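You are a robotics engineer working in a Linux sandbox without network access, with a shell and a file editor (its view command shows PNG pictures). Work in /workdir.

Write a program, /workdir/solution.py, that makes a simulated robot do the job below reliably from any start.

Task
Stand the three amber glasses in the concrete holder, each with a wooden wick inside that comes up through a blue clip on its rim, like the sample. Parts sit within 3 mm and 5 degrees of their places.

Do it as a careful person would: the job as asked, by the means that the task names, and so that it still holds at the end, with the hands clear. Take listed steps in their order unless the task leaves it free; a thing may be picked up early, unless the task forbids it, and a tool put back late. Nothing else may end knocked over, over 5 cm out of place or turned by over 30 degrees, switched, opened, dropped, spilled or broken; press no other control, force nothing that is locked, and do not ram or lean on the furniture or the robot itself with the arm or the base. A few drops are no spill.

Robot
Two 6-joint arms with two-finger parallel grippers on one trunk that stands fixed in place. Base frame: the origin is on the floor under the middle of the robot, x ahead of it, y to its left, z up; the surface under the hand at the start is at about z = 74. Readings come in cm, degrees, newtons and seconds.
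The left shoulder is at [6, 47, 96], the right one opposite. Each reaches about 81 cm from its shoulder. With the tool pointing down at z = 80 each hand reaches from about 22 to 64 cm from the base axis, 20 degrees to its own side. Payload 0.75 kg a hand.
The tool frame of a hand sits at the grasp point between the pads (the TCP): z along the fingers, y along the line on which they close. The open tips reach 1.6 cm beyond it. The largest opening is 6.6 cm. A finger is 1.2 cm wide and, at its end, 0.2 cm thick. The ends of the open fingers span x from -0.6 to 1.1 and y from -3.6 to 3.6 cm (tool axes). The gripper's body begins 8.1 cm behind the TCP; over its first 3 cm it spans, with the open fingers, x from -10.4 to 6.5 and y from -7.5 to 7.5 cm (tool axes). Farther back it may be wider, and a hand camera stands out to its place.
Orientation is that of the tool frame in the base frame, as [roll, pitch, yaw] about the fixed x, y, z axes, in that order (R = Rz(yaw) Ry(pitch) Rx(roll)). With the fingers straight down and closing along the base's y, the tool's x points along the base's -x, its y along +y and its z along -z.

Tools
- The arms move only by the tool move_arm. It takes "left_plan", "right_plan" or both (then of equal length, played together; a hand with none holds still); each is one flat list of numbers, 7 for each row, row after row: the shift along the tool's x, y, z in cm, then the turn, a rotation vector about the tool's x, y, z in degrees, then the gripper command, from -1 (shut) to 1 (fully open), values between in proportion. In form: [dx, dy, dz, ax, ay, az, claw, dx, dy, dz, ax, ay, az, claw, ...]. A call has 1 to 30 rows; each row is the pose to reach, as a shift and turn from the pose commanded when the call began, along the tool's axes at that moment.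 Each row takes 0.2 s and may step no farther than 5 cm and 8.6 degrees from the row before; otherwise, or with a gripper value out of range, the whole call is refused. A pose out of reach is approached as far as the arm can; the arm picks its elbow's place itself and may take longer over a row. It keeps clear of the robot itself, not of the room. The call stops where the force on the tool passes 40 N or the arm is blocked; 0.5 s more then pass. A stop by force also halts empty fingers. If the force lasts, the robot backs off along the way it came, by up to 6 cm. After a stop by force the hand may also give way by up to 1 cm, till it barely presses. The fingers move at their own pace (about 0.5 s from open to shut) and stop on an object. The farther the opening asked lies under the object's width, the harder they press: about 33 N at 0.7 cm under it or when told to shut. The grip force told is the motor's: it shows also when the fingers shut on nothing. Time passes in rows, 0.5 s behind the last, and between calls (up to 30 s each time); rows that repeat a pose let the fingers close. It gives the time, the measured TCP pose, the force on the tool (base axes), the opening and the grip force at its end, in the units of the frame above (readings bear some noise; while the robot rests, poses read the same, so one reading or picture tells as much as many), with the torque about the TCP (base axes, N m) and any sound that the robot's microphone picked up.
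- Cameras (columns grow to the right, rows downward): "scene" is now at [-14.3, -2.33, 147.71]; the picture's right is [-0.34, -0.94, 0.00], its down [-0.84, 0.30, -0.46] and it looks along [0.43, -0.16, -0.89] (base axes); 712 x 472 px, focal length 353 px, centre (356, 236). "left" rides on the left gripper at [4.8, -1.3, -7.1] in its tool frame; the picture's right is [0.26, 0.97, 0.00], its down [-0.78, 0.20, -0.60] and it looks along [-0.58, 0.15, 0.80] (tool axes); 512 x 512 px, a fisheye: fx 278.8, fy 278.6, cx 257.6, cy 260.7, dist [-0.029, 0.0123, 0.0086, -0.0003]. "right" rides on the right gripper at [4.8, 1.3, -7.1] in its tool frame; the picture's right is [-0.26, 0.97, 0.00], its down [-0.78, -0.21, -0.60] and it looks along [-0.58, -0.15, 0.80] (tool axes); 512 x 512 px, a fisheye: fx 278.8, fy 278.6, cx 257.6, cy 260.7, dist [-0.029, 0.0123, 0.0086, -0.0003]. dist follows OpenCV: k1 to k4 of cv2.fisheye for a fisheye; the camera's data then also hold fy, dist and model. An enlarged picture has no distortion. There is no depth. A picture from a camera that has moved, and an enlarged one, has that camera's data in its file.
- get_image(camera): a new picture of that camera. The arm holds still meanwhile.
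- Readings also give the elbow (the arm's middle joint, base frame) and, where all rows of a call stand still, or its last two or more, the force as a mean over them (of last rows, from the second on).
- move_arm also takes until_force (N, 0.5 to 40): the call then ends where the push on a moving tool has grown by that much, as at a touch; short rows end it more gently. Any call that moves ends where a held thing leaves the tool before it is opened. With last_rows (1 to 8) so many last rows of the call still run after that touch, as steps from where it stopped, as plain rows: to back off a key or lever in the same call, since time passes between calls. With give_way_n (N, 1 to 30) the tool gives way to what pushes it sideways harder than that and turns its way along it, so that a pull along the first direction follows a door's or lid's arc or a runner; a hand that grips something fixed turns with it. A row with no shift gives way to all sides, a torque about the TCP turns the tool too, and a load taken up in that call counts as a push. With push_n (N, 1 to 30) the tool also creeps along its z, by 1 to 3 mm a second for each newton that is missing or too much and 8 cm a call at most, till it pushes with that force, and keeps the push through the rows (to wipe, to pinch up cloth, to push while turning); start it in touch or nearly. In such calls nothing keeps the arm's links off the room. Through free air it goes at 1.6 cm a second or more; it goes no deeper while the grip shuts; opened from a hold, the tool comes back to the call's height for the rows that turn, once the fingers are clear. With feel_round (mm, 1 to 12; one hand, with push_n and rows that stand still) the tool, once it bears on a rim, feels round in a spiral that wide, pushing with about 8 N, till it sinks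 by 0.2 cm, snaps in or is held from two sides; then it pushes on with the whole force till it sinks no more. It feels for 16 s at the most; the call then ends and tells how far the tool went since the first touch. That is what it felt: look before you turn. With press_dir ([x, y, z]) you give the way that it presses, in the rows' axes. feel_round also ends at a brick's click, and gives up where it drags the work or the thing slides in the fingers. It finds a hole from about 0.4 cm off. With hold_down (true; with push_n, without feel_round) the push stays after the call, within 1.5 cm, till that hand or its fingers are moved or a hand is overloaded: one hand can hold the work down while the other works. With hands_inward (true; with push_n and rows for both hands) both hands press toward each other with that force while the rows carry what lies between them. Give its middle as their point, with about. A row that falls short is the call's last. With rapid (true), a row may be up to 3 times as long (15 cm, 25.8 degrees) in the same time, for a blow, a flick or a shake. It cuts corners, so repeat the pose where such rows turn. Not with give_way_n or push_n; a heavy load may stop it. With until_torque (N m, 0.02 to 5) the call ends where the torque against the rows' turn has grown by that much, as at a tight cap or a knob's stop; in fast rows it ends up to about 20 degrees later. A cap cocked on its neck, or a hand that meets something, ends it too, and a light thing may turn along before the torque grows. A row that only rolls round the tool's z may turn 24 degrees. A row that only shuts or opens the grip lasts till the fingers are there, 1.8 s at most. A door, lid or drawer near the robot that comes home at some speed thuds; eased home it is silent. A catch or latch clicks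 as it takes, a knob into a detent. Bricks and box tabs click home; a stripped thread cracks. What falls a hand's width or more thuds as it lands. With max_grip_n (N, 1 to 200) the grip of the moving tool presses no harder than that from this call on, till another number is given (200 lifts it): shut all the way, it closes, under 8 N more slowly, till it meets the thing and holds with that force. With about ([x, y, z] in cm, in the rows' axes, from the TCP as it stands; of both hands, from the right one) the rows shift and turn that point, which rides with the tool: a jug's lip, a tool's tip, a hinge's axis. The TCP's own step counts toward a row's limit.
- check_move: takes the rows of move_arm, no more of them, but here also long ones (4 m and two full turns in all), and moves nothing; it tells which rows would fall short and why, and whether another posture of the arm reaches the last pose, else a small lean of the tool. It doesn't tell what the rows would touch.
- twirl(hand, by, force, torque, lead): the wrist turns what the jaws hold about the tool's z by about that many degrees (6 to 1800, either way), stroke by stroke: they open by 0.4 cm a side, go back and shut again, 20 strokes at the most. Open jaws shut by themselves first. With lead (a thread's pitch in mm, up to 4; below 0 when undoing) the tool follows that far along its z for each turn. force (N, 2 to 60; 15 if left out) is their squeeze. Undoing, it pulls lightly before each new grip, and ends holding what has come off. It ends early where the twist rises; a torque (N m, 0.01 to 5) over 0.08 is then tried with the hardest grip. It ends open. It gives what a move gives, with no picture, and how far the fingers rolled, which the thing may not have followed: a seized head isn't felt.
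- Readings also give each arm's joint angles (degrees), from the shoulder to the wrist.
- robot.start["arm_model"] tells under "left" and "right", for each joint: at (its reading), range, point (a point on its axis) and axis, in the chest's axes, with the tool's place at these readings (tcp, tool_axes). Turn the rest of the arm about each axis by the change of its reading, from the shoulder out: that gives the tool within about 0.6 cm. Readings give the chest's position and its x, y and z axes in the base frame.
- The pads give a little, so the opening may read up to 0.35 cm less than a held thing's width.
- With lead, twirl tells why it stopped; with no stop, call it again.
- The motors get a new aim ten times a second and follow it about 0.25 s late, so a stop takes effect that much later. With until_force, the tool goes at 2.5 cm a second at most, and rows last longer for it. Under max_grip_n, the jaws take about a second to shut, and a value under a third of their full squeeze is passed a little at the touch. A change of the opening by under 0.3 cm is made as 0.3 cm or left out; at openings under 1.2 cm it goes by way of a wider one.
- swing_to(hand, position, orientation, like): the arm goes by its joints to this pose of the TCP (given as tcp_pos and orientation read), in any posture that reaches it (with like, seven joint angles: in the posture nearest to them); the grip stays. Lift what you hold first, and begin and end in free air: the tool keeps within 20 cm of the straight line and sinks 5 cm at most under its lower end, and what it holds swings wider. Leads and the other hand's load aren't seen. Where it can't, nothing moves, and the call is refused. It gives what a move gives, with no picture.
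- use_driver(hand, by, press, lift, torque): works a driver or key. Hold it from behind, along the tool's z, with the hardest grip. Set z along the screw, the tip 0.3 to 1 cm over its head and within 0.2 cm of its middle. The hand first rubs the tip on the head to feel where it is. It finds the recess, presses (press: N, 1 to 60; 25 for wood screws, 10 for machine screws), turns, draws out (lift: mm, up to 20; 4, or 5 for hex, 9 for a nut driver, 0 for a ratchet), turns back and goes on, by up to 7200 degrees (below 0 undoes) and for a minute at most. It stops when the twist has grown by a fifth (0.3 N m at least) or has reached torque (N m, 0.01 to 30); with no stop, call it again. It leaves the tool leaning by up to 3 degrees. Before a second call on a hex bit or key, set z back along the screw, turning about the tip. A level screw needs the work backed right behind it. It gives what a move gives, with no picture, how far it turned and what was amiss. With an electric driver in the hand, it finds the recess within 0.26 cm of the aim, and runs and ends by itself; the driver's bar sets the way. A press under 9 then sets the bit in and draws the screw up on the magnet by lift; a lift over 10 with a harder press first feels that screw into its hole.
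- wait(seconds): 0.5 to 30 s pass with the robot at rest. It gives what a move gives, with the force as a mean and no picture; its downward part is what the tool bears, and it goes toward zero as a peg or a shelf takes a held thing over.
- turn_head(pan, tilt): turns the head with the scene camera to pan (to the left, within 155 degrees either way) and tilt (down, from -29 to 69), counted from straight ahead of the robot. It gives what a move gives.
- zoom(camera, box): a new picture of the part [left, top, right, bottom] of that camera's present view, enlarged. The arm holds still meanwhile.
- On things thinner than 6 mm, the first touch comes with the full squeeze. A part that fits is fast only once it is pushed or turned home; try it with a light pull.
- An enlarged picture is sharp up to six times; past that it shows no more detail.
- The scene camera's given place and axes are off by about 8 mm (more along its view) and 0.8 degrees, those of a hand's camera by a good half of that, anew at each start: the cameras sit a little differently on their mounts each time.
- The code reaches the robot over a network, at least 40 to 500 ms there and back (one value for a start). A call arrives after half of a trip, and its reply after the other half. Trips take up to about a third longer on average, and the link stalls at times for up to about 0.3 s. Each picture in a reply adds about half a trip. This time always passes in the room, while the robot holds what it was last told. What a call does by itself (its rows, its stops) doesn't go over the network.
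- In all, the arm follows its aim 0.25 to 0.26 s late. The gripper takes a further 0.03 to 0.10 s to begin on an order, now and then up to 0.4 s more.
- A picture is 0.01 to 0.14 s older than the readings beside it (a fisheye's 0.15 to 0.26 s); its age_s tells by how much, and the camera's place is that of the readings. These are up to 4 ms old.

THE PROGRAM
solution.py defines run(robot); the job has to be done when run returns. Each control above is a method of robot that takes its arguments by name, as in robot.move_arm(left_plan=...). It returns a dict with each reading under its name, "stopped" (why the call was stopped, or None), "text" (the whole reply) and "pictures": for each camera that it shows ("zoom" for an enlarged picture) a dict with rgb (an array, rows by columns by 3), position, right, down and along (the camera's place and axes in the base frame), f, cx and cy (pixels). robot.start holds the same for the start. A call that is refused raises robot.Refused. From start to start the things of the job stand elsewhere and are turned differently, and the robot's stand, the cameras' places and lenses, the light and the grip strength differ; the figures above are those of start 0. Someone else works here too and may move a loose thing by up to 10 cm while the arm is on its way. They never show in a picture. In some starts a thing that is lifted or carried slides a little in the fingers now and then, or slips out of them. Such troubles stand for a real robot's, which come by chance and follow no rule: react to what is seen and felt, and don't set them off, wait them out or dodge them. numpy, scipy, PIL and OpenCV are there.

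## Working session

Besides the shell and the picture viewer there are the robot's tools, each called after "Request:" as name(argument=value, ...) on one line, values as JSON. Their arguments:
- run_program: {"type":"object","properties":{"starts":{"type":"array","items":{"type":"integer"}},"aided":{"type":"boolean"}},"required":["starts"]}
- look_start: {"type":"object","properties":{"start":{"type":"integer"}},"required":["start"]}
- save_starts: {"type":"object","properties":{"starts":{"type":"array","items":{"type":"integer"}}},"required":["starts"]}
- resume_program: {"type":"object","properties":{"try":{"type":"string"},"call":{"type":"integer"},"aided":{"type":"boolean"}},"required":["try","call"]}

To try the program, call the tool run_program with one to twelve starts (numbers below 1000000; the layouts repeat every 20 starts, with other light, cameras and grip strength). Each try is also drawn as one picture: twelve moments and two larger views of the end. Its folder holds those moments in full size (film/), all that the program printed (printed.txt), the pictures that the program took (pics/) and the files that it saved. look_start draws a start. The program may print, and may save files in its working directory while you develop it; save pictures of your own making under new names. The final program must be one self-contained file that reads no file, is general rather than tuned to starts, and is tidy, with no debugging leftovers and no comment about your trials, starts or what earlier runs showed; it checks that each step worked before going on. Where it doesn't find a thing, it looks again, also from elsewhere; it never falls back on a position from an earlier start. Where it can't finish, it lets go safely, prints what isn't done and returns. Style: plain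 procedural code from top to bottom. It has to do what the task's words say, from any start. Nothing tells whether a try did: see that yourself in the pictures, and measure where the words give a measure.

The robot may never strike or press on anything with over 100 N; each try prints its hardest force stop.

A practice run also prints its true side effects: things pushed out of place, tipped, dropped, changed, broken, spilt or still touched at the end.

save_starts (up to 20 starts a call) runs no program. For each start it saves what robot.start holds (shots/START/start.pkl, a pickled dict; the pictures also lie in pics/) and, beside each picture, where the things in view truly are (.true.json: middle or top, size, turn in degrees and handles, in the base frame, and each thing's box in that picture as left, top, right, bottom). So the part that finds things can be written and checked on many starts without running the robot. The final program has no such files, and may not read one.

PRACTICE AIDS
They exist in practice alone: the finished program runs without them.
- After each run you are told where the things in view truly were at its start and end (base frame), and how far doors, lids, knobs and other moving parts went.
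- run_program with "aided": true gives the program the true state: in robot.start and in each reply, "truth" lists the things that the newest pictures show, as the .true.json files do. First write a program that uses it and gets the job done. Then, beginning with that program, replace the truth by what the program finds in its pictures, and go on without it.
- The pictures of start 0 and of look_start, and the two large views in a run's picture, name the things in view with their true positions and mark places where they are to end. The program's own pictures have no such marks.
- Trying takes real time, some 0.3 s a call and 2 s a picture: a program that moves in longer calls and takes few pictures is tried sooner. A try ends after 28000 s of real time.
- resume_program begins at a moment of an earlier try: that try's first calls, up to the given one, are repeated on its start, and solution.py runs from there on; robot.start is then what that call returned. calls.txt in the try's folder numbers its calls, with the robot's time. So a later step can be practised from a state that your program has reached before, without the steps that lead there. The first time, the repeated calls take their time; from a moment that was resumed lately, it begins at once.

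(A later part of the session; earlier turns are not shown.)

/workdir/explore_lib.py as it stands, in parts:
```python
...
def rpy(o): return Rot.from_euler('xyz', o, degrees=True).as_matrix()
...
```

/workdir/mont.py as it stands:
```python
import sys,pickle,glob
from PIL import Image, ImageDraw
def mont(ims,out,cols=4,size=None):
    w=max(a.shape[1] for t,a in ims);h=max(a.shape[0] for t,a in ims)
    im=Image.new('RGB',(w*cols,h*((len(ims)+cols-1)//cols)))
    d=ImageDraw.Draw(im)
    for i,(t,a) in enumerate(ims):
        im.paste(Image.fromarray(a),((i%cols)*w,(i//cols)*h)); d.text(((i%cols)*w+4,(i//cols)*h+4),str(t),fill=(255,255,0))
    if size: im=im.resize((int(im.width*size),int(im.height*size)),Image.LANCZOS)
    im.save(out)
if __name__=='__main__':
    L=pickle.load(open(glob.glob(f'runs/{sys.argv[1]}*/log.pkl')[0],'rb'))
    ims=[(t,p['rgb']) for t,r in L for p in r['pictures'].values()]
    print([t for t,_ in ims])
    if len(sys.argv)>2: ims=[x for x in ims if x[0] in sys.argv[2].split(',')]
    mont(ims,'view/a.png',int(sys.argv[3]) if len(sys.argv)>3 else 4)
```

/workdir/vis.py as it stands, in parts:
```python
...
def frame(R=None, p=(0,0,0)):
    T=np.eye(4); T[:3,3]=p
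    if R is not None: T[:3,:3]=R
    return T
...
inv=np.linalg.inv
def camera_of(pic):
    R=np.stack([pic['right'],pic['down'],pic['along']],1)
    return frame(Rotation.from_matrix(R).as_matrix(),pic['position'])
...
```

View /workdir/start0/pics/000_scene.png

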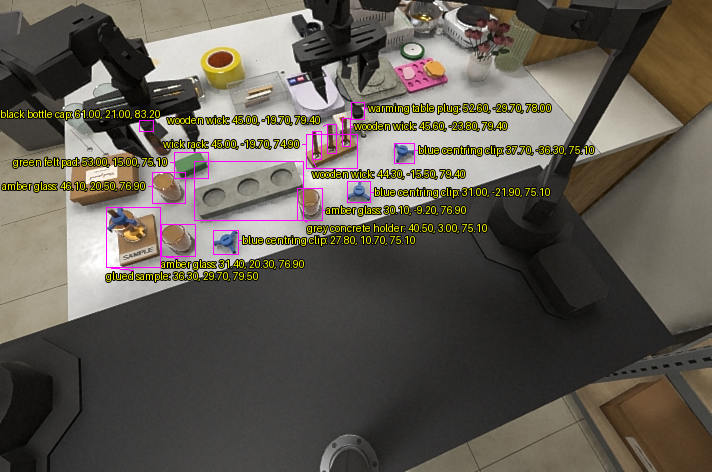

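```bash
cd /workdir && python3 - <<'E'
import json
for k in range(20):
    t=json.load(open(f'shots/{k}/pics/000_scene.true.json'))['things']
    seen={}
    for c in ('scene','left','right'):
        for x in json.load(open(f'shots/{k}/pics/000_{c}.true.json'))['things']:
            seen[(x['name'],tuple(x['centre']))]=x
    f=lambda n:[ (round(x['centre'][0]),round(x['centre'][1]))+((x['yaw'],) if n in('wooden wick','blue centring clip','wick rack') else ()) for x in seen.values() if x['name']==n]
    print(k,'H',f('grey concrete holder'),'S',f('glued sample'),'G',f('amber glass'),'W',f('wooden wick'),'C',f('blue centring clip'))
E
python3 mont.py 007 pocket,pocketz,glass,glassz,held,heldz,over,overz,in,stood,stoodz,wick,wickz,wickheld,wickheldz,wside,wsidez 5
```

```text
0 H [(40, 3)] S [(36, 30)] G [(46, 20), (30, -9), (31, 20)] W [(44, -16, -73.0), (45, -20, -93.0), (46, -24, -66.0)] C [(31, -22, -115.0), (28, 11, 104.0), (38, -36, 42.0)]
1 H [(46, 13)] S [(46, 46)] G [(42, 36), (31, 17), (33, 38)] W [(47, -4, -78.0), (47, -8, -98.0), (47, -13, -71.0)] C [(32, -18, 33.0), (34, -1, -153.0), (47, -26, -159.0)]
2 H [(50, -2)] S [(48, 32)] G [(52, 20), (37, 10), (35, 28)] W [(54, -22, -88.0), (53, -27, -108.0), (53, -31, -81.0)] C [(37, -6, 14.0), (45, -22, 25.0), (46, -32, -105.0)]
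3 H [(50, 13)] S [(43, 48)] G [(52, 38), (43, 35), (35, 36)] W [(45, -8, -80.0), (45, -12, -100.0), (45, -16, -73.0)] C [(35, 6, 21.0), (37, -23, 69.0), (35, -2, -104.0)]
4 H [(50, -2)] S [(43, 33)] G [(44, 18), (35, 20), (38, -8)] W [(44, -25, -77.0), (45, -29, -97.0), (45, -34, -70.0)] C [(41, 4, -63.0), (36, -20, -113.0), (32, -35, 87.0)]
5 H [] S [(43, 39)] G [(30, 38), (42, 26), (29, 27)] W [(48, -11, -96.0), (47, -15, -116.0), (46, -19, -89.0)] C [(29, 19, 76.0), (36, -18, 143.0), (37, 0, -175.0)]
6 H [(50, -2)] S [(45, 33)] G [(52, 16), (36, 11), (44, 22)] W [(57, -20, -94.0), (56, -24, -114.0), (55, -28, -87.0)] C [(41, 0, 68.0), (51, -39, 148.0), (42, -22, 171.0)]
7 H [(46, 3)] S [(41, 38)] G [(41, 22), (35, 5), (30, 32)] W [(42, -14, -95.0), (42, -18, -115.0), (41, -23, -88.0)] C [(30, 19, 35.0), (35, -4, 48.0), (37, -33, -134.0)]
8 H [(46, 3)] S [(34, 35)] G [(48, 22), (33, 14), (32, 22)] W [(39, -16, -78.0), (39, -20, -98.0), (40, -24, -71.0)] C [(35, 7, -174.0), (34, -4, 87.0), (30, -14, 168.0)]
9 H [(50, -2)] S [(49, 33)] G [(37, 13), (34, 23), (37, -11)] W [(43, -25, -61.0), (45, -29, -81.0), (46, -33, -54.0)] C [(54, 23, -26.0), (35, -22, 93.0), (37, 0, 93.0)]
10 H [(46, 3)] S [(45, 31)] G [(34, 37), (28, 14), (34, 23)] W [(50, -15, -92.0), (49, -19, -112.0), (49, -23, -85.0)] C [(36, -8, 60.0), (35, -17, 66.0), (40, -33, 170.0)]
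11 H [(50, 8)] S [(44, 41)] G [(54, 27), (34, 36), (42, 14)] W [(45, -15, -89.0), (44, -19, -109.0), (44, -24, -82.0)] C [(37, -3, -171.0), (40, 24, -46.0), (40, 4, 1.0)]
12 H [(56, 13)] S [(54, 42)] G [(54, 30), (44, 24), (43, 44)] W [(51, -8, -64.0), (52, -12, -84.0), (53, -16, -57.0)] C [(47, 3, 102.0), (41, -6, 174.0), (49, -26, -107.0)]
13 H [(56, 3)] S [] G [(54, 27), (47, 6), (38, 17)] W [(56, -14, -82.0), (56, -19, -102.0), (56, -23, -75.0)] C [(43, -25, 80.0), (45, -4, -93.0), (56, -32, 40.0)]
14 H [(50, 3)] S [] G [(54, 22), (43, 22), (32, 19)] W [(46, -20, -65.0), (48, -24, -85.0), (49, -28, -58.0)] C [(40, 4, 155.0), (39, -8, 57.0), (37, -31, -65.0)]
15 H [(50, 3)] S [(51, 37)] G [(50, 26), (39, 17), (38, 34)] W [(48, -16, -96.0), (47, -20, -116.0), (46, -24, -89.0)] C [(40, -6, -148.0), (43, -37, -65.0), (38, -16, 161.0)]
16 H [(46, 3)] S [(45, 36)] G [(44, 26), (33, 12), (31, 32)] W [(47, -19, -90.0), (47, -23, -110.0), (46, -27, -83.0)] C [(35, -15, -18.0), (36, -1, 134.0), (37, -25, -179.0)]
17 H [(50, 8)] S [(50, 42)] G [(49, 28), (41, 24), (33, 30)] W [(46, -10, -48.0), (48, -14, -68.0), (50, -17, -41.0)] C [(37, 9, 119.0), (40, -27, 145.0), (41, 0, -134.0)]
18 H [(50, 3)] S [(45, 38)] G [(56, 22), (37, 28), (40, -1)] W [(46, -15, -68.0), (47, -19, -88.0), (48, -24, -61.0)] C [(40, 12, 18.0), (38, -14, 144.0), (48, -37, 2.0)]
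19 H [(46, 8)] S [(45, 42)] G [(46, 26), (33, 13), (32, 36)] W [(38, -10, -47.0), (40, -14, -67.0), (42, -17, -40.0)] C [(33, 27, 30.0), (36, -30, -5.0), (29, -19, 54.0)]
['hand0', 'hand1', 'hand2', 'pocket', 'pocketz', 'gap0.5', 'gap0.5z', 'gap0', 'gap0z', 'gap-0.5', 'gap-0.5z', 'gap-1', 'gap-1z', 'gap1', 'gap1z', 'glass', 'glassz', 'held', 'heldz', 'over', 'overz', 'in', 'inz', 'stood', 'stoodz', 'wick', 'wickz', 'wickheld', 'wickheldz', 'wside', 'wsidez', 'wbase', 'wbasez', 'wtop', 'wtopz', 'wside2', 'wside2z', 'wbase2', 'wbase2z']
```

View /workdir/view/a.png

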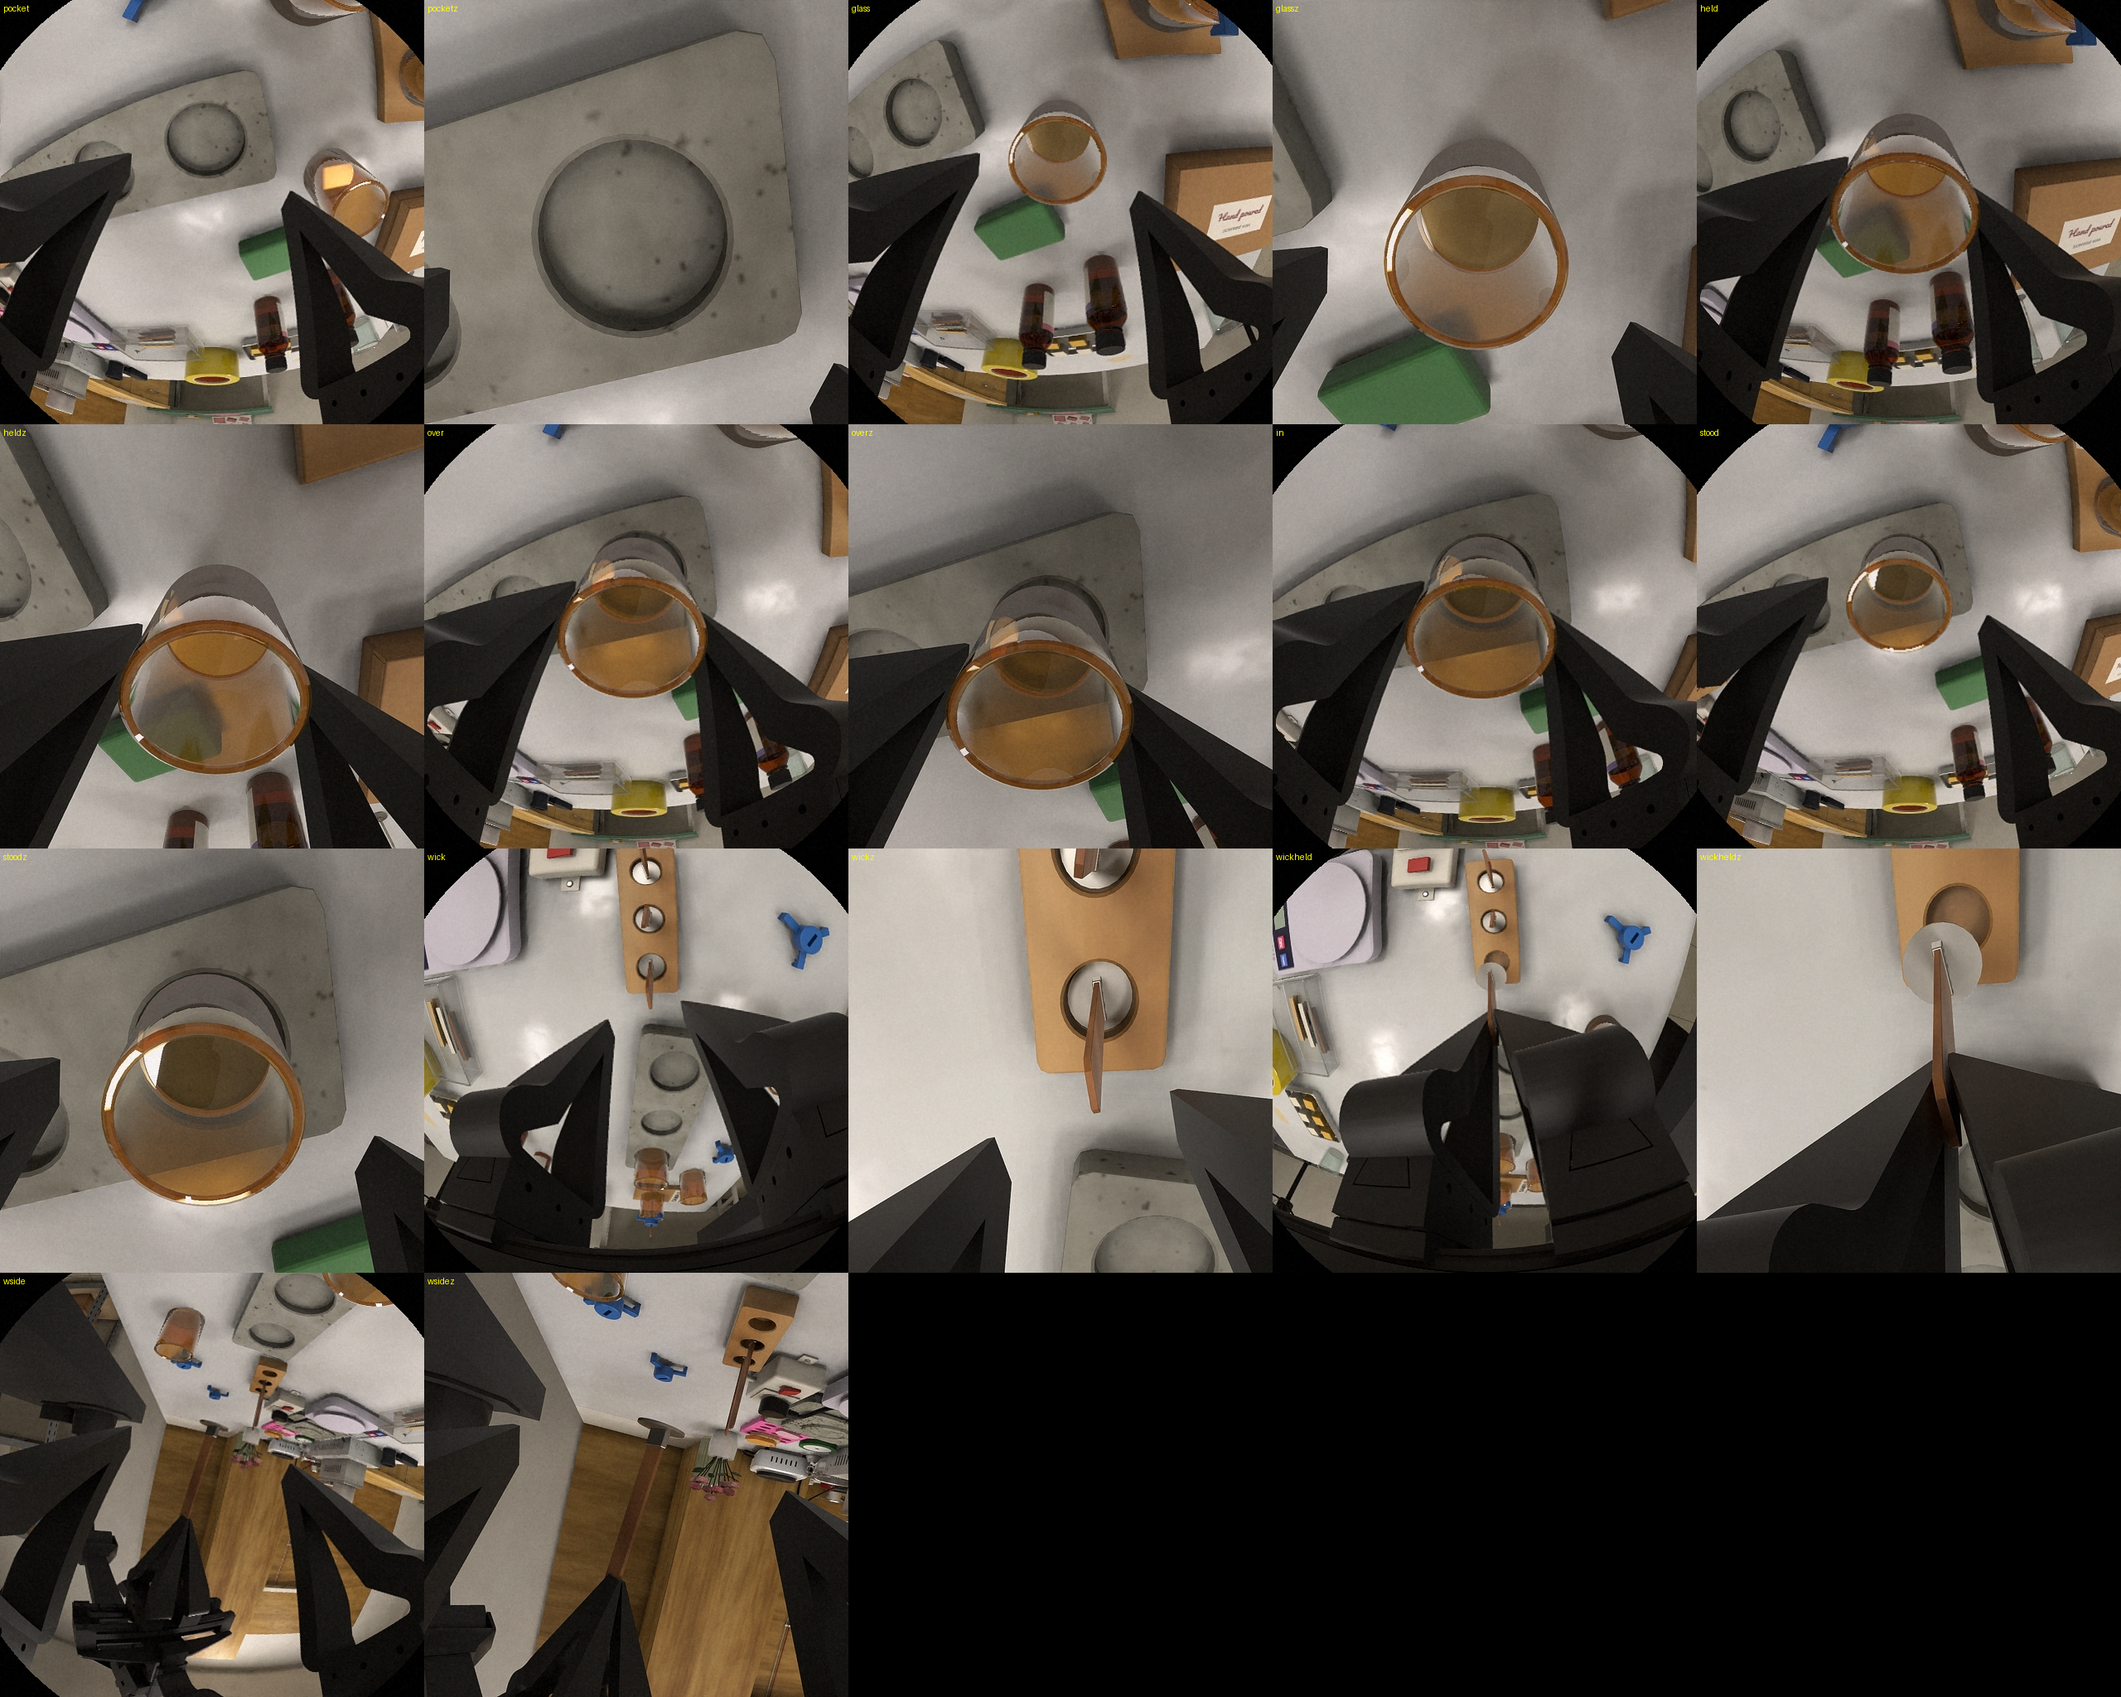

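```bash
cd /workdir && cat ex6.py errfit.py && python3 - <<'E'
import pickle
from vis import *
from explore_lib import rpy
np.set_printoptions(precision=3,suppress=True,linewidth=170)
L=pickle.load(open('runs/007_start0/log.pkl','rb'))
for t,r in L[3:26]:
    p=list(r['pictures'].values())[0]; h='left' if not t.startswith('wick') else 'right'
    T=frame(rpy(r['read'][h+'_orientation']),r['read'][h+'_tcp_pos'])
    M=inv(T)@camera_of(p); print(t,M[:3,3],Rotation.from_matrix(M[:3,:3]).as_euler('ZXZ',degrees=True),p['position'],p['right'],p.get('age_s'))
print({k:v for k,v in p.items() if k!='rgb'})
for k in range(0,20,3):
    s=pickle.load(open(f'shots/{k}/start.pkl','rb'))
    for h in('left','right'):
        T=frame(rpy(s[h+'_orientation']),s[h+'_tcp_pos']);M=inv(T)@camera_of(s['pictures'][h]); print(k,h,M[:3,3],Rotation.from_matrix(M[:3,:3]).as_euler('ZXZ',degrees=True),s[h+'_tcp_pos'],s[h+'_orientation'])
E
```

```text
def run(robot):
    init(robot); np.set_printoptions(precision=2,suppress=True,linewidth=170)
    data=[]
    def play(h,Q,**kw):
        p0,R0=S.cmd[h]; out=[]
        for q in Q:
            p,R=fk(h,q); out+=list(R0.T@(p-p0))+list(Rot.from_matrix(R0.T@R).as_rotvec(degrees=True))+[1.0]
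        r=robot.move_arm(**{h+'_plan':[float(v) for v in out]},**kw); S.cmd[h]=(p,R); S.last=r
        return r
    for h,s in (('left',1),('right',-1)):
        o='right' if h=='left' else 'left'
        qmove(o,[30,-s*35,103],down(0))
        for P,R in (([36,s*20,92],down(-s*40,0)),([50,s*0,92],down(-s*45,-30))):
            r=qmove(h,P,R); q0=ik(h,np.array(P,float),R,joints(r,h))
            for n,amp in ((6,3),(3,1.5),(1,1.5)):
              for sg in ([1,1,1,1,1,1],[-1,-1,-1,-1,-1,-1],[1,-1,1,-1,1,-1],[-1,1,-1,1,-1,1]):
                sg=np.array(sg); qc=ik(h,*S.cmd[h],q0)
                Q=[qc+sg*amp*(i+1)/n for i in range(n)]
                r=play(h,Q); e=Q[-1]-joints(r,h)
                r2=robot.wait(seconds=1); e2=Q[-1]-joints(r2,h)
                print(h,n,sg,'lag',e*sg,'after 1s',(e2-e)*sg)
                data.append((h,P,n,sg,e,e2))
    pickle.dump(data,open('fr.pkl','wb'))
    r=robot.check_move(right_plan=[0,0,0,0,0,0,1]); print(r['text']); print(S.cmd['right'][0])
    r=robot.check_move(right_plan=[0,0,30,0,0,0,1]); print(r['text'])
    for i in range(2):
        r=robot.swing_to(hand='right',position=[45,-5,95+i],orientation=[180,0,180]); print(r['right_tcp_pos'],r['right_orientation'],r['time'],r['stopped'])
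import pickle,sys
from vis import *
from mont import mont
np.set_printoptions(precision=2,suppress=True,linewidth=170)
HH={0:(40.5,3),7:(45.5,3),16:(45.5,3)}
out={}
ims=[]
for k in HH:
    L=pickle.load(open(f'runs/006_start{k}/log.pkl','rb'))
    Hw=frame(turn('z',-90),[*HH[k],76.2])
    rowsJ=[];
    for t,r in L:
        pic=r['pictures'][r['hand']]; C=camera_of(pic)
        T,info=fit(pic,grey(pic),usable(pic),holder_edges,inv(C)@Hw,spread=(12,12,8,5,3,2,1.3,1,1),detail=True)
        Ct=Hw@inv(T)
        q=(info['wt']>.5).sum()/info['seen'].sum()
        w=info['wt']; rms=np.sqrt((w*info['res']**2).sum()/w.sum())
        out[k,t]=(r['read'],C,Ct,q,rms,r['hand'])
        if 0: print(k,t,round(q,2),round(rms,2),Ct[:3,3]-C[:3,3],Rotation.from_matrix(Ct[:3,:3]@C[:3,:3].T).as_rotvec(degrees=True))
        if t in('left0','rightc'): ims.append((t,draw(pic,info)))
        if q>.6:
            dims=np.array((12.28,3.875,2.54,8.0)); eye=inv(T)[:3,3]
            Jd=np.stack([((to_pixels(pic,put(T,holder_edges(eye,dims+e*1e-3)[0]))-to_pixels(pic,put(T,info['X'])))*info['n']).sum(1)/1e-3 for e in np.eye(4)],1)
            sw=np.sqrt(w); A=info['J']*sw[:,None]; P=lambda B:B-A@np.linalg.lstsq(A,B,rcond=None)[0]
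            rowsJ.append((P(Jd*sw[:,None]),P(info['res']*sw)))
    Jd=np.concatenate([a for a,b in rowsJ]);rr=np.concatenate([b for a,b in rowsJ])
    print(k,len(rowsJ),'dims',np.round(dims[:3]+np.linalg.lstsq(Jd[:,:3],rr,rcond=None)[0],3).tolist())
pickle.dump(out,open('errs.pkl','wb'))
mont(ims,'view/a.png',3)
pocket [ 4.805 -1.225 -7.153] [-104.946   36.705 -179.835] [35.72 12.66 91.34] [ 0.26   0.966 -0.005] 0.172
pocketz [ 4.805 -1.225 -7.153] [-104.945   36.708 -179.834] [35.72 12.66 91.34] [ 0.26   0.966 -0.005] 0.188
gap0.5 [ 4.848 -1.194 -7.182] [-104.964   36.654 -179.814] [35.76 12.65 91.33] [ 0.26   0.966 -0.004] 0.167
gap0.5z [ 4.843 -1.203 -7.182] [-104.964   36.654 -179.814] [35.76 12.64 91.33] [ 0.26   0.966 -0.004] 0.17
gap0 [ 4.842 -1.176 -7.188] [-104.907   36.645 -179.858] [35.82 12.59 91.37] [ 0.261  0.966 -0.002] 0.182
gap0z [ 4.842 -1.176 -7.188] [-104.907   36.645 -179.858] [35.82 12.59 91.37] [ 0.261  0.966 -0.002] 0.178
gap-0.5 [ 4.837 -1.209 -7.166] [-104.901   36.704 -179.972] [35.87 12.54 91.32] [ 0.259  0.966 -0.002] 0.18
gap-0.5z [ 4.837 -1.209 -7.166] [-104.901   36.704 -179.972] [35.87 12.54 91.32] [ 0.259  0.966 -0.002] 0.186
gap-1 [ 4.835 -1.213 -7.168] [-104.944   36.703 -179.914] [35.84 12.55 91.32] [ 0.259  0.966 -0.001] 0.188
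gap-1z [ 4.835 -1.213 -7.168] [-104.944   36.703 -179.914] [35.84 12.55 91.32] [ 0.259  0.966 -0.001] 0.181
gap1 [ 4.821 -1.207 -7.172] [-104.96    36.65  -179.851] [35.82 12.58 91.34] [0.26  0.966 0.002] 0.172
gap1z [ 4.821 -1.207 -7.172] [-104.962   36.655 -179.85 ] [35.82 12.58 91.34] [0.26  0.966 0.002] 0.188
glass [ 4.789 -1.209 -7.172] [-104.981   36.622 -179.781] [41.32 21.91 91.1 ] [ 0.266  0.964 -0.008] 0.174
glassz [ 4.79  -1.209 -7.162] [-104.983   36.617 -179.777] [41.32 21.91 91.09] [ 0.266  0.964 -0.008] 0.19
held [ 4.842 -1.202 -7.239] [-104.968   36.585 -179.862] [41.09 22.06 90.17] [0.263 0.965 0.002] 0.164
heldz [ 4.843 -1.202 -7.249] [-104.977   36.558 -179.849] [41.09 22.06 90.18] [0.263 0.965 0.002] 0.181
over [ 4.815 -1.216 -7.173] [-104.963   36.664 -179.894] [35.46 12.07 89.16] [ 0.259  0.966 -0.003] 0.159
overz [ 4.829 -1.213 -7.153] [-104.982   36.644 -179.87 ] [35.45 12.08 89.14] [ 0.259  0.966 -0.003] 0.175
in [ 4.834 -1.205 -7.18 ] [-104.949   36.691 -179.882] [35.68 12.21 87.43] [ 0.261  0.965 -0.004] 0.165
inz [ 4.834 -1.205 -7.18 ] [-104.941   36.698 -179.892] [35.68 12.21 87.43] [ 0.261  0.965 -0.004] 0.157
stood [ 4.785 -1.227 -7.25 ] [-104.79    36.719  179.999] [35.44 12.45 91.24] [0.263 0.965 0.012] 0.185
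stoodz [ 4.772 -1.23  -7.28 ] [-104.784   36.735  179.989] [35.45 12.44 91.27] [0.263 0.965 0.012] 0.158
wick [ 4.84   1.273 -7.053] [-75.182  36.661 179.978] [ 44.37 -20.52  94.17] [-0.999 -0.035 -0.003] 0.187
{'position': array([ 44.37, -20.52,  94.17]), 'right': array([-0.999, -0.035, -0.003]), 'down': array([-0.03 ,  0.8  ,  0.599]), 'along': array([-0.018,  0.599, -0.801]), 'f': 278.8, 'cx': 257.6, 'cy': 260.7, 'fy': 278.6, 'dist': array([-0.029,  0.012,  0.009, -0.   ]), 'model': 'fisheye', 'age_s': 0.187}
0 left [ 4.778 -1.173 -7.176] [-104.855   36.676 -179.91 ] [33.5, 11.2, 100.66] [179.0, -0.8, 179.9]
0 right [ 4.799  1.248 -7.075] [ -75.245   36.688 -179.9  ] [36.24, -20.66, 101.07] [-179.2, -1.0, -179.8]
3 left [ 4.816 -1.235 -7.19 ] [-104.793   36.685 -179.987] [35.22, 32.46, 101.4] [179.4, -1.0, -180.0]
3 right [ 4.799  1.26  -7.077] [ -75.149   36.633 -179.939] [34.68, -5.85, 101.73] [-179.0, -0.8, -179.6]
6 left [ 4.85  -1.312 -7.174] [-104.899   36.657 -179.976] [27.59, 8.75, 105.97] [179.0, -0.6, 179.8]
6 right [ 4.802  1.296 -7.073] [ -75.279   36.686 -179.921] [30.56, -17.79, 107.65] [-179.1, -0.7, -179.8]
9 left [ 4.873 -1.302 -7.175] [-104.879   36.748 -179.943] [27.38, 9.29, 106.06] [179.0, -0.7, 179.8]
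9 right [ 4.794  1.276 -7.074] [ -75.186   36.688 -179.962] [37.62, -17.99, 100.68] [-179.2, -0.9, -179.7]
12 left [ 4.801 -1.168 -7.202] [-104.598   36.715  179.928] [34.57, 23.55, 106.89] [179.2, -0.9, 179.9]
12 right [ 4.81   1.207 -7.068] [ -75.204   36.748 -179.846] [34.47, -7.03, 101.17] [-178.9, -0.8, -179.6]
15 left [ 4.861 -1.233 -7.207] [-104.844   36.639 -179.976] [36.65, 20.05, 101.78] [179.1, -1.0, 179.8]
15 right [ 4.814  1.253 -7.086] [ -75.278   36.655 -179.832] [33.42, -11.3, 101.76] [-179.0, -0.8, -179.8]
18 left [ 4.795 -1.304 -7.175] [-104.694   36.651  179.919] [33.5, 11.15, 98.87] [179.1, -0.8, 179.8]
18 right [ 4.81   1.271 -7.104] [-75.064  36.662 179.927] [32.1, -14.74, 104.85] [-179.1, -0.8, -179.6]
```

```bash
cd /workdir && tail -12 runs/008_start0/printed.txt | cut -c1-900; head -30 runs/008_start0/printed.txt | cut -c1-150; cat runs/007_start0/calls.txt | head -20 | cut -c1-200; ls runs/007_start0
```

```text
right 3 [-1 -1 -1 -1 -1 -1] lag [ 0.22  1.81 -0.57  0.04  1.18  0.08] after 1s [-0.01 -0.06 -0.01  0.02 -0.37 -0.11]
right 3 [ 1 -1  1 -1  1 -1] lag [ 0.35  1.98  1.51  0.13 -0.75  0.25] after 1s [ 0.01 -0.03 -0.04  0.02 -0.03 -0.06]
right 3 [-1  1 -1  1 -1  1] lag [ 0.25 -0.48 -0.09  0.27  0.66  0.42] after 1s [-0.02 -0.04 -0.11 -0.04  0.03 -0.02]
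right 1 [1 1 1 1 1 1] lag [ 0.3  -0.22  1.38  0.66 -0.46  0.11] after 1s [-0.15 -0.03 -0.09 -0.02 -0.03 -0.07]
right 1 [-1 -1 -1 -1 -1 -1] lag [ 0.17  1.87 -0.3  -0.05  0.97  0.47] after 1s [-0.1  -0.03 -0.19 -0.02  0.02 -0.09]
right 1 [ 1 -1  1 -1  1 -1] lag [ 0.33  1.77  1.18 -0.12 -0.4   0.48] after 1s [-0.08  0.01 -0.03 -0.04 -0.05  0.  ]
right 1 [-1  1 -1  1 -1  1] lag [ 0.28 -0.26  0.01  0.44  0.88  0.3 ] after 1s [-0.12 -0.05 -0.11 -0.09 -0.3   0.03]
every row is in reach
[50. -0. 92.]
right hand would fall short: row 1 (row 1: joint 2 at its end (1 is at the shoulder); short by 18.6 cm and 0.0 degrees; no clear posture reaches the last pose from here)
[44.72, -4.89, 94.05] [-179.1, -0.8, -179.1] 154.5 None
[44.56, -5.02, 94.86] [-178.9, -1.0, -179.4] 155.4 None
left 6 [1 1 1 1 1 1] lag [ 0.42  0.52  0.41 -0.21  0.04  0.53] after 1s [-0.03 -0.02 -0.04  0.   -0.02 -0.07]
left 6 [-1 -1 -1 -1 -1 -1] lag [0.19 0.69 0.4  0.4  0.3  0.23] after 1s [-0.01  0.01 -0.18 -0.01 -0.01 -0.  ]
left 6 [ 1 -1  1 -1  1 -1] lag [0.43 0.7  0.34 0.26 0.27 0.12] after 1s [-0.07 -0.08 -0.07 -0.04 -0.12 -0.01]
left 6 [-1  1 -1  1 -1  1] lag [ 0.22  0.43  0.5  -0.22  0.07  0.48] after 1s [-0.13 -0.06 -0.13 -0.16  0.   -0.01]
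left 3 [1 1 1 1 1 1] lag [ 0.37  0.45  0.4  -0.01  0.02  0.61] after 1s [-0.03 -0.03 -0.03  0.01 -0.05 -0.02]
left 3 [-1 -1 -1 -1 -1 -1] lag [0.19 0.83 0.27 0.4  0.43 0.22] after 1s [-0.01 -0.03 -0.06 -0.01 -0.04 -0.  ]
left 3 [ 1 -1  1 -1  1 -1] lag [ 0.42  0.75  0.48  0.26 -0.19  0.13] after 1s [-0.02 -0.03 -0.02 -0.04 -0.09  0.02]
left 3 [-1  1 -1  1 -1  1] lag [ 0.28  0.41  0.29 -0.1   0.3   0.67] after 1s [-0.02 -0.02 -0.06 -0.01 -0.02  0.01]
left 1 [1 1 1 1 1 1] lag [0.3  0.54 0.28 0.03 0.35 0.27] after 1s [-0.   -0.06 -0.02 -0.06 -0.   -0.09]
left 1 [-1 -1 -1 -1 -1 -1] lag [0.11 0.9  0.2  0.61 0.39 0.04] after 1s [-0.06 -0.06 -0.1  -0.24 -0.13 -0.03]
left 1 [ 1 -1  1 -1  1 -1] lag [0.21 0.84 0.62 0.22 0.17 0.24] after 1s [-0.01 -0.03 -0.05 -0.09 -0.06  0.02]
left 1 [-1  1 -1  1 -1  1] lag [ 0.2   0.41  0.29 -0.11  0.4   0.47] after 1s [-0.01 -0.09 -0.15 -0.04  0.01  0.01]
left 6 [1 1 1 1 1 1] lag [ 0.32  0.23  0.78 -0.17 -0.39  0.32] after 1s [-0.   -0.02 -0.12 -0.01  0.01 -0.  ]
left 6 [-1 -1 -1 -1 -1 -1] lag [ 0.22  1.75 -0.39  0.35  1.07 -0.02] after 1s [-0.01 -0.03 -0.07  0.01  0.03 -0.01]
left 6 [ 1 -1  1 -1  1 -1] lag [ 0.32  1.48  0.68  0.24 -0.39  0.22] after 1s [-0.13 -0.12 -0.22 -0.29  0.09 -0.03]
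left 6 [-1  1 -1  1 -1  1] lag [ 0.25  0.01 -0.06 -0.04  0.99  0.52] after 1s [-0.02 -0.03 -0.05 -0.09 -0.04  0.04]
left 3 [1 1 1 1 1 1] lag [ 0.23 -0.17  1.31  0.13 -0.76  0.14] after 1s [-0.   -0.04 -0.   -0.06 -0.01  0.01]
left 3 [-1 -1 -1 -1 -1 -1] lag [ 0.12  1.63 -0.1   0.33  0.79  0.09] after 1s [-0.01 -0.01 -0.22  0.01 -0.2  -0.1 ]
left 3 [ 1 -1  1 -1  1 -1] lag [ 0.31  1.72  1.02  0.27 -0.73  0.08] after 1s [-0.01 -0.18 -0.31 -0.04  0.21  0.02]
left 3 [-1  1 -1  1 -1  1] lag [ 0.13  0.06  0.13 -0.22  0.68  0.5 ] after 1s [-0.01 -0.03 -0.09 -0.04  0.02  0.02]
left 1 [1 1 1 1 1 1] lag [ 0.25  0.27  0.81  0.05 -0.29  0.71] after 1s [-0.07 -0.09 -0.11 -0.02  0.02 -0.08]
left 1 [-1 -1 -1 -1 -1 -1] lag [ 0.06  1.27  0.1   0.54  0.75 -0.25] after 1s [-0.07 -0.02 -0.15  0.02 -0.03 -0.05]
left 1 [ 1 -1  1 -1  1 -1] lag [ 0.35  1.69  1.06  0.65 -0.39 -0.29] after 1s [-0.06 -0.2  -0.26  0.01 -0.09 -0.02]
left 1 [-1  1 -1  1 -1  1] lag [ 0.19  0.01 -0.09 -0.15  0.89  0.63] after 1s [-0.1   0.01 -0.11 -0.09 -0.03 -0.02]
right 6 [1 1 1 1 1 1] lag [0.34 0.48 0.39 0.29 0.01 0.26] after 1s [ 0.   -0.21  0.01 -0.07 -0.29  0.01]
right 6 [-1 -1 -1 -1 -1 -1] lag [0.3  0.92 0.37 0.1  0.24 0.54] after 1s [ 0.   -0.08 -0.06 -0.   -0.02  0.  ]
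right 6 [ 1 -1  1 -1  1 -1] lag [0.48 0.95 0.71 0.21 0.06 0.2 ] after 1s [-0.01 -0.02 -0.06  0.   -0.02  0.  ]
right 6 [-1  1 -1  1 -1  1] lag [0.27 0.34 0.42 0.09 0.1  0.64] after 1s [-0.04 -0.03 -0.08 -0.1  -0.04  0.04]
right 3 [1 1 1 1 1 1] lag [ 0.42  0.28  0.82  0.3  -0.16  0.28] after 1s [-0.02 -0.01 -0.09 -0.01  0.01 -0.01]
right 3 [-1 -1 -1 -1 -1 -1] lag [ 0.31  0.86  0.42 -0.07  0.05  0.23] after 1s [-0.   -0.05 -0.07 -0.1  -0.01  0.02]
1 1.8 s move_arm
2 3.0 s move_arm
3 3.1 s zoom
4 6.4 s move_arm
5 6.5 s zoom
6 8.9 s move_arm
7 9.0 s zoom
8 12.2 s move_arm
9 12.3 s get_image
10 12.5 s zoom
11 14.3 s move_arm
12 14.4 s get_image
13 14.6 s zoom
14 16.5 s move_arm
15 16.6 s get_image
16 16.7 s zoom
17 18.5 s move_arm
18 18.6 s get_image
19 18.8 s zoom
20 20.6 s move_arm
calls.txt
film
film.png
log.pkl
pics
printed.txt
solution.py
```

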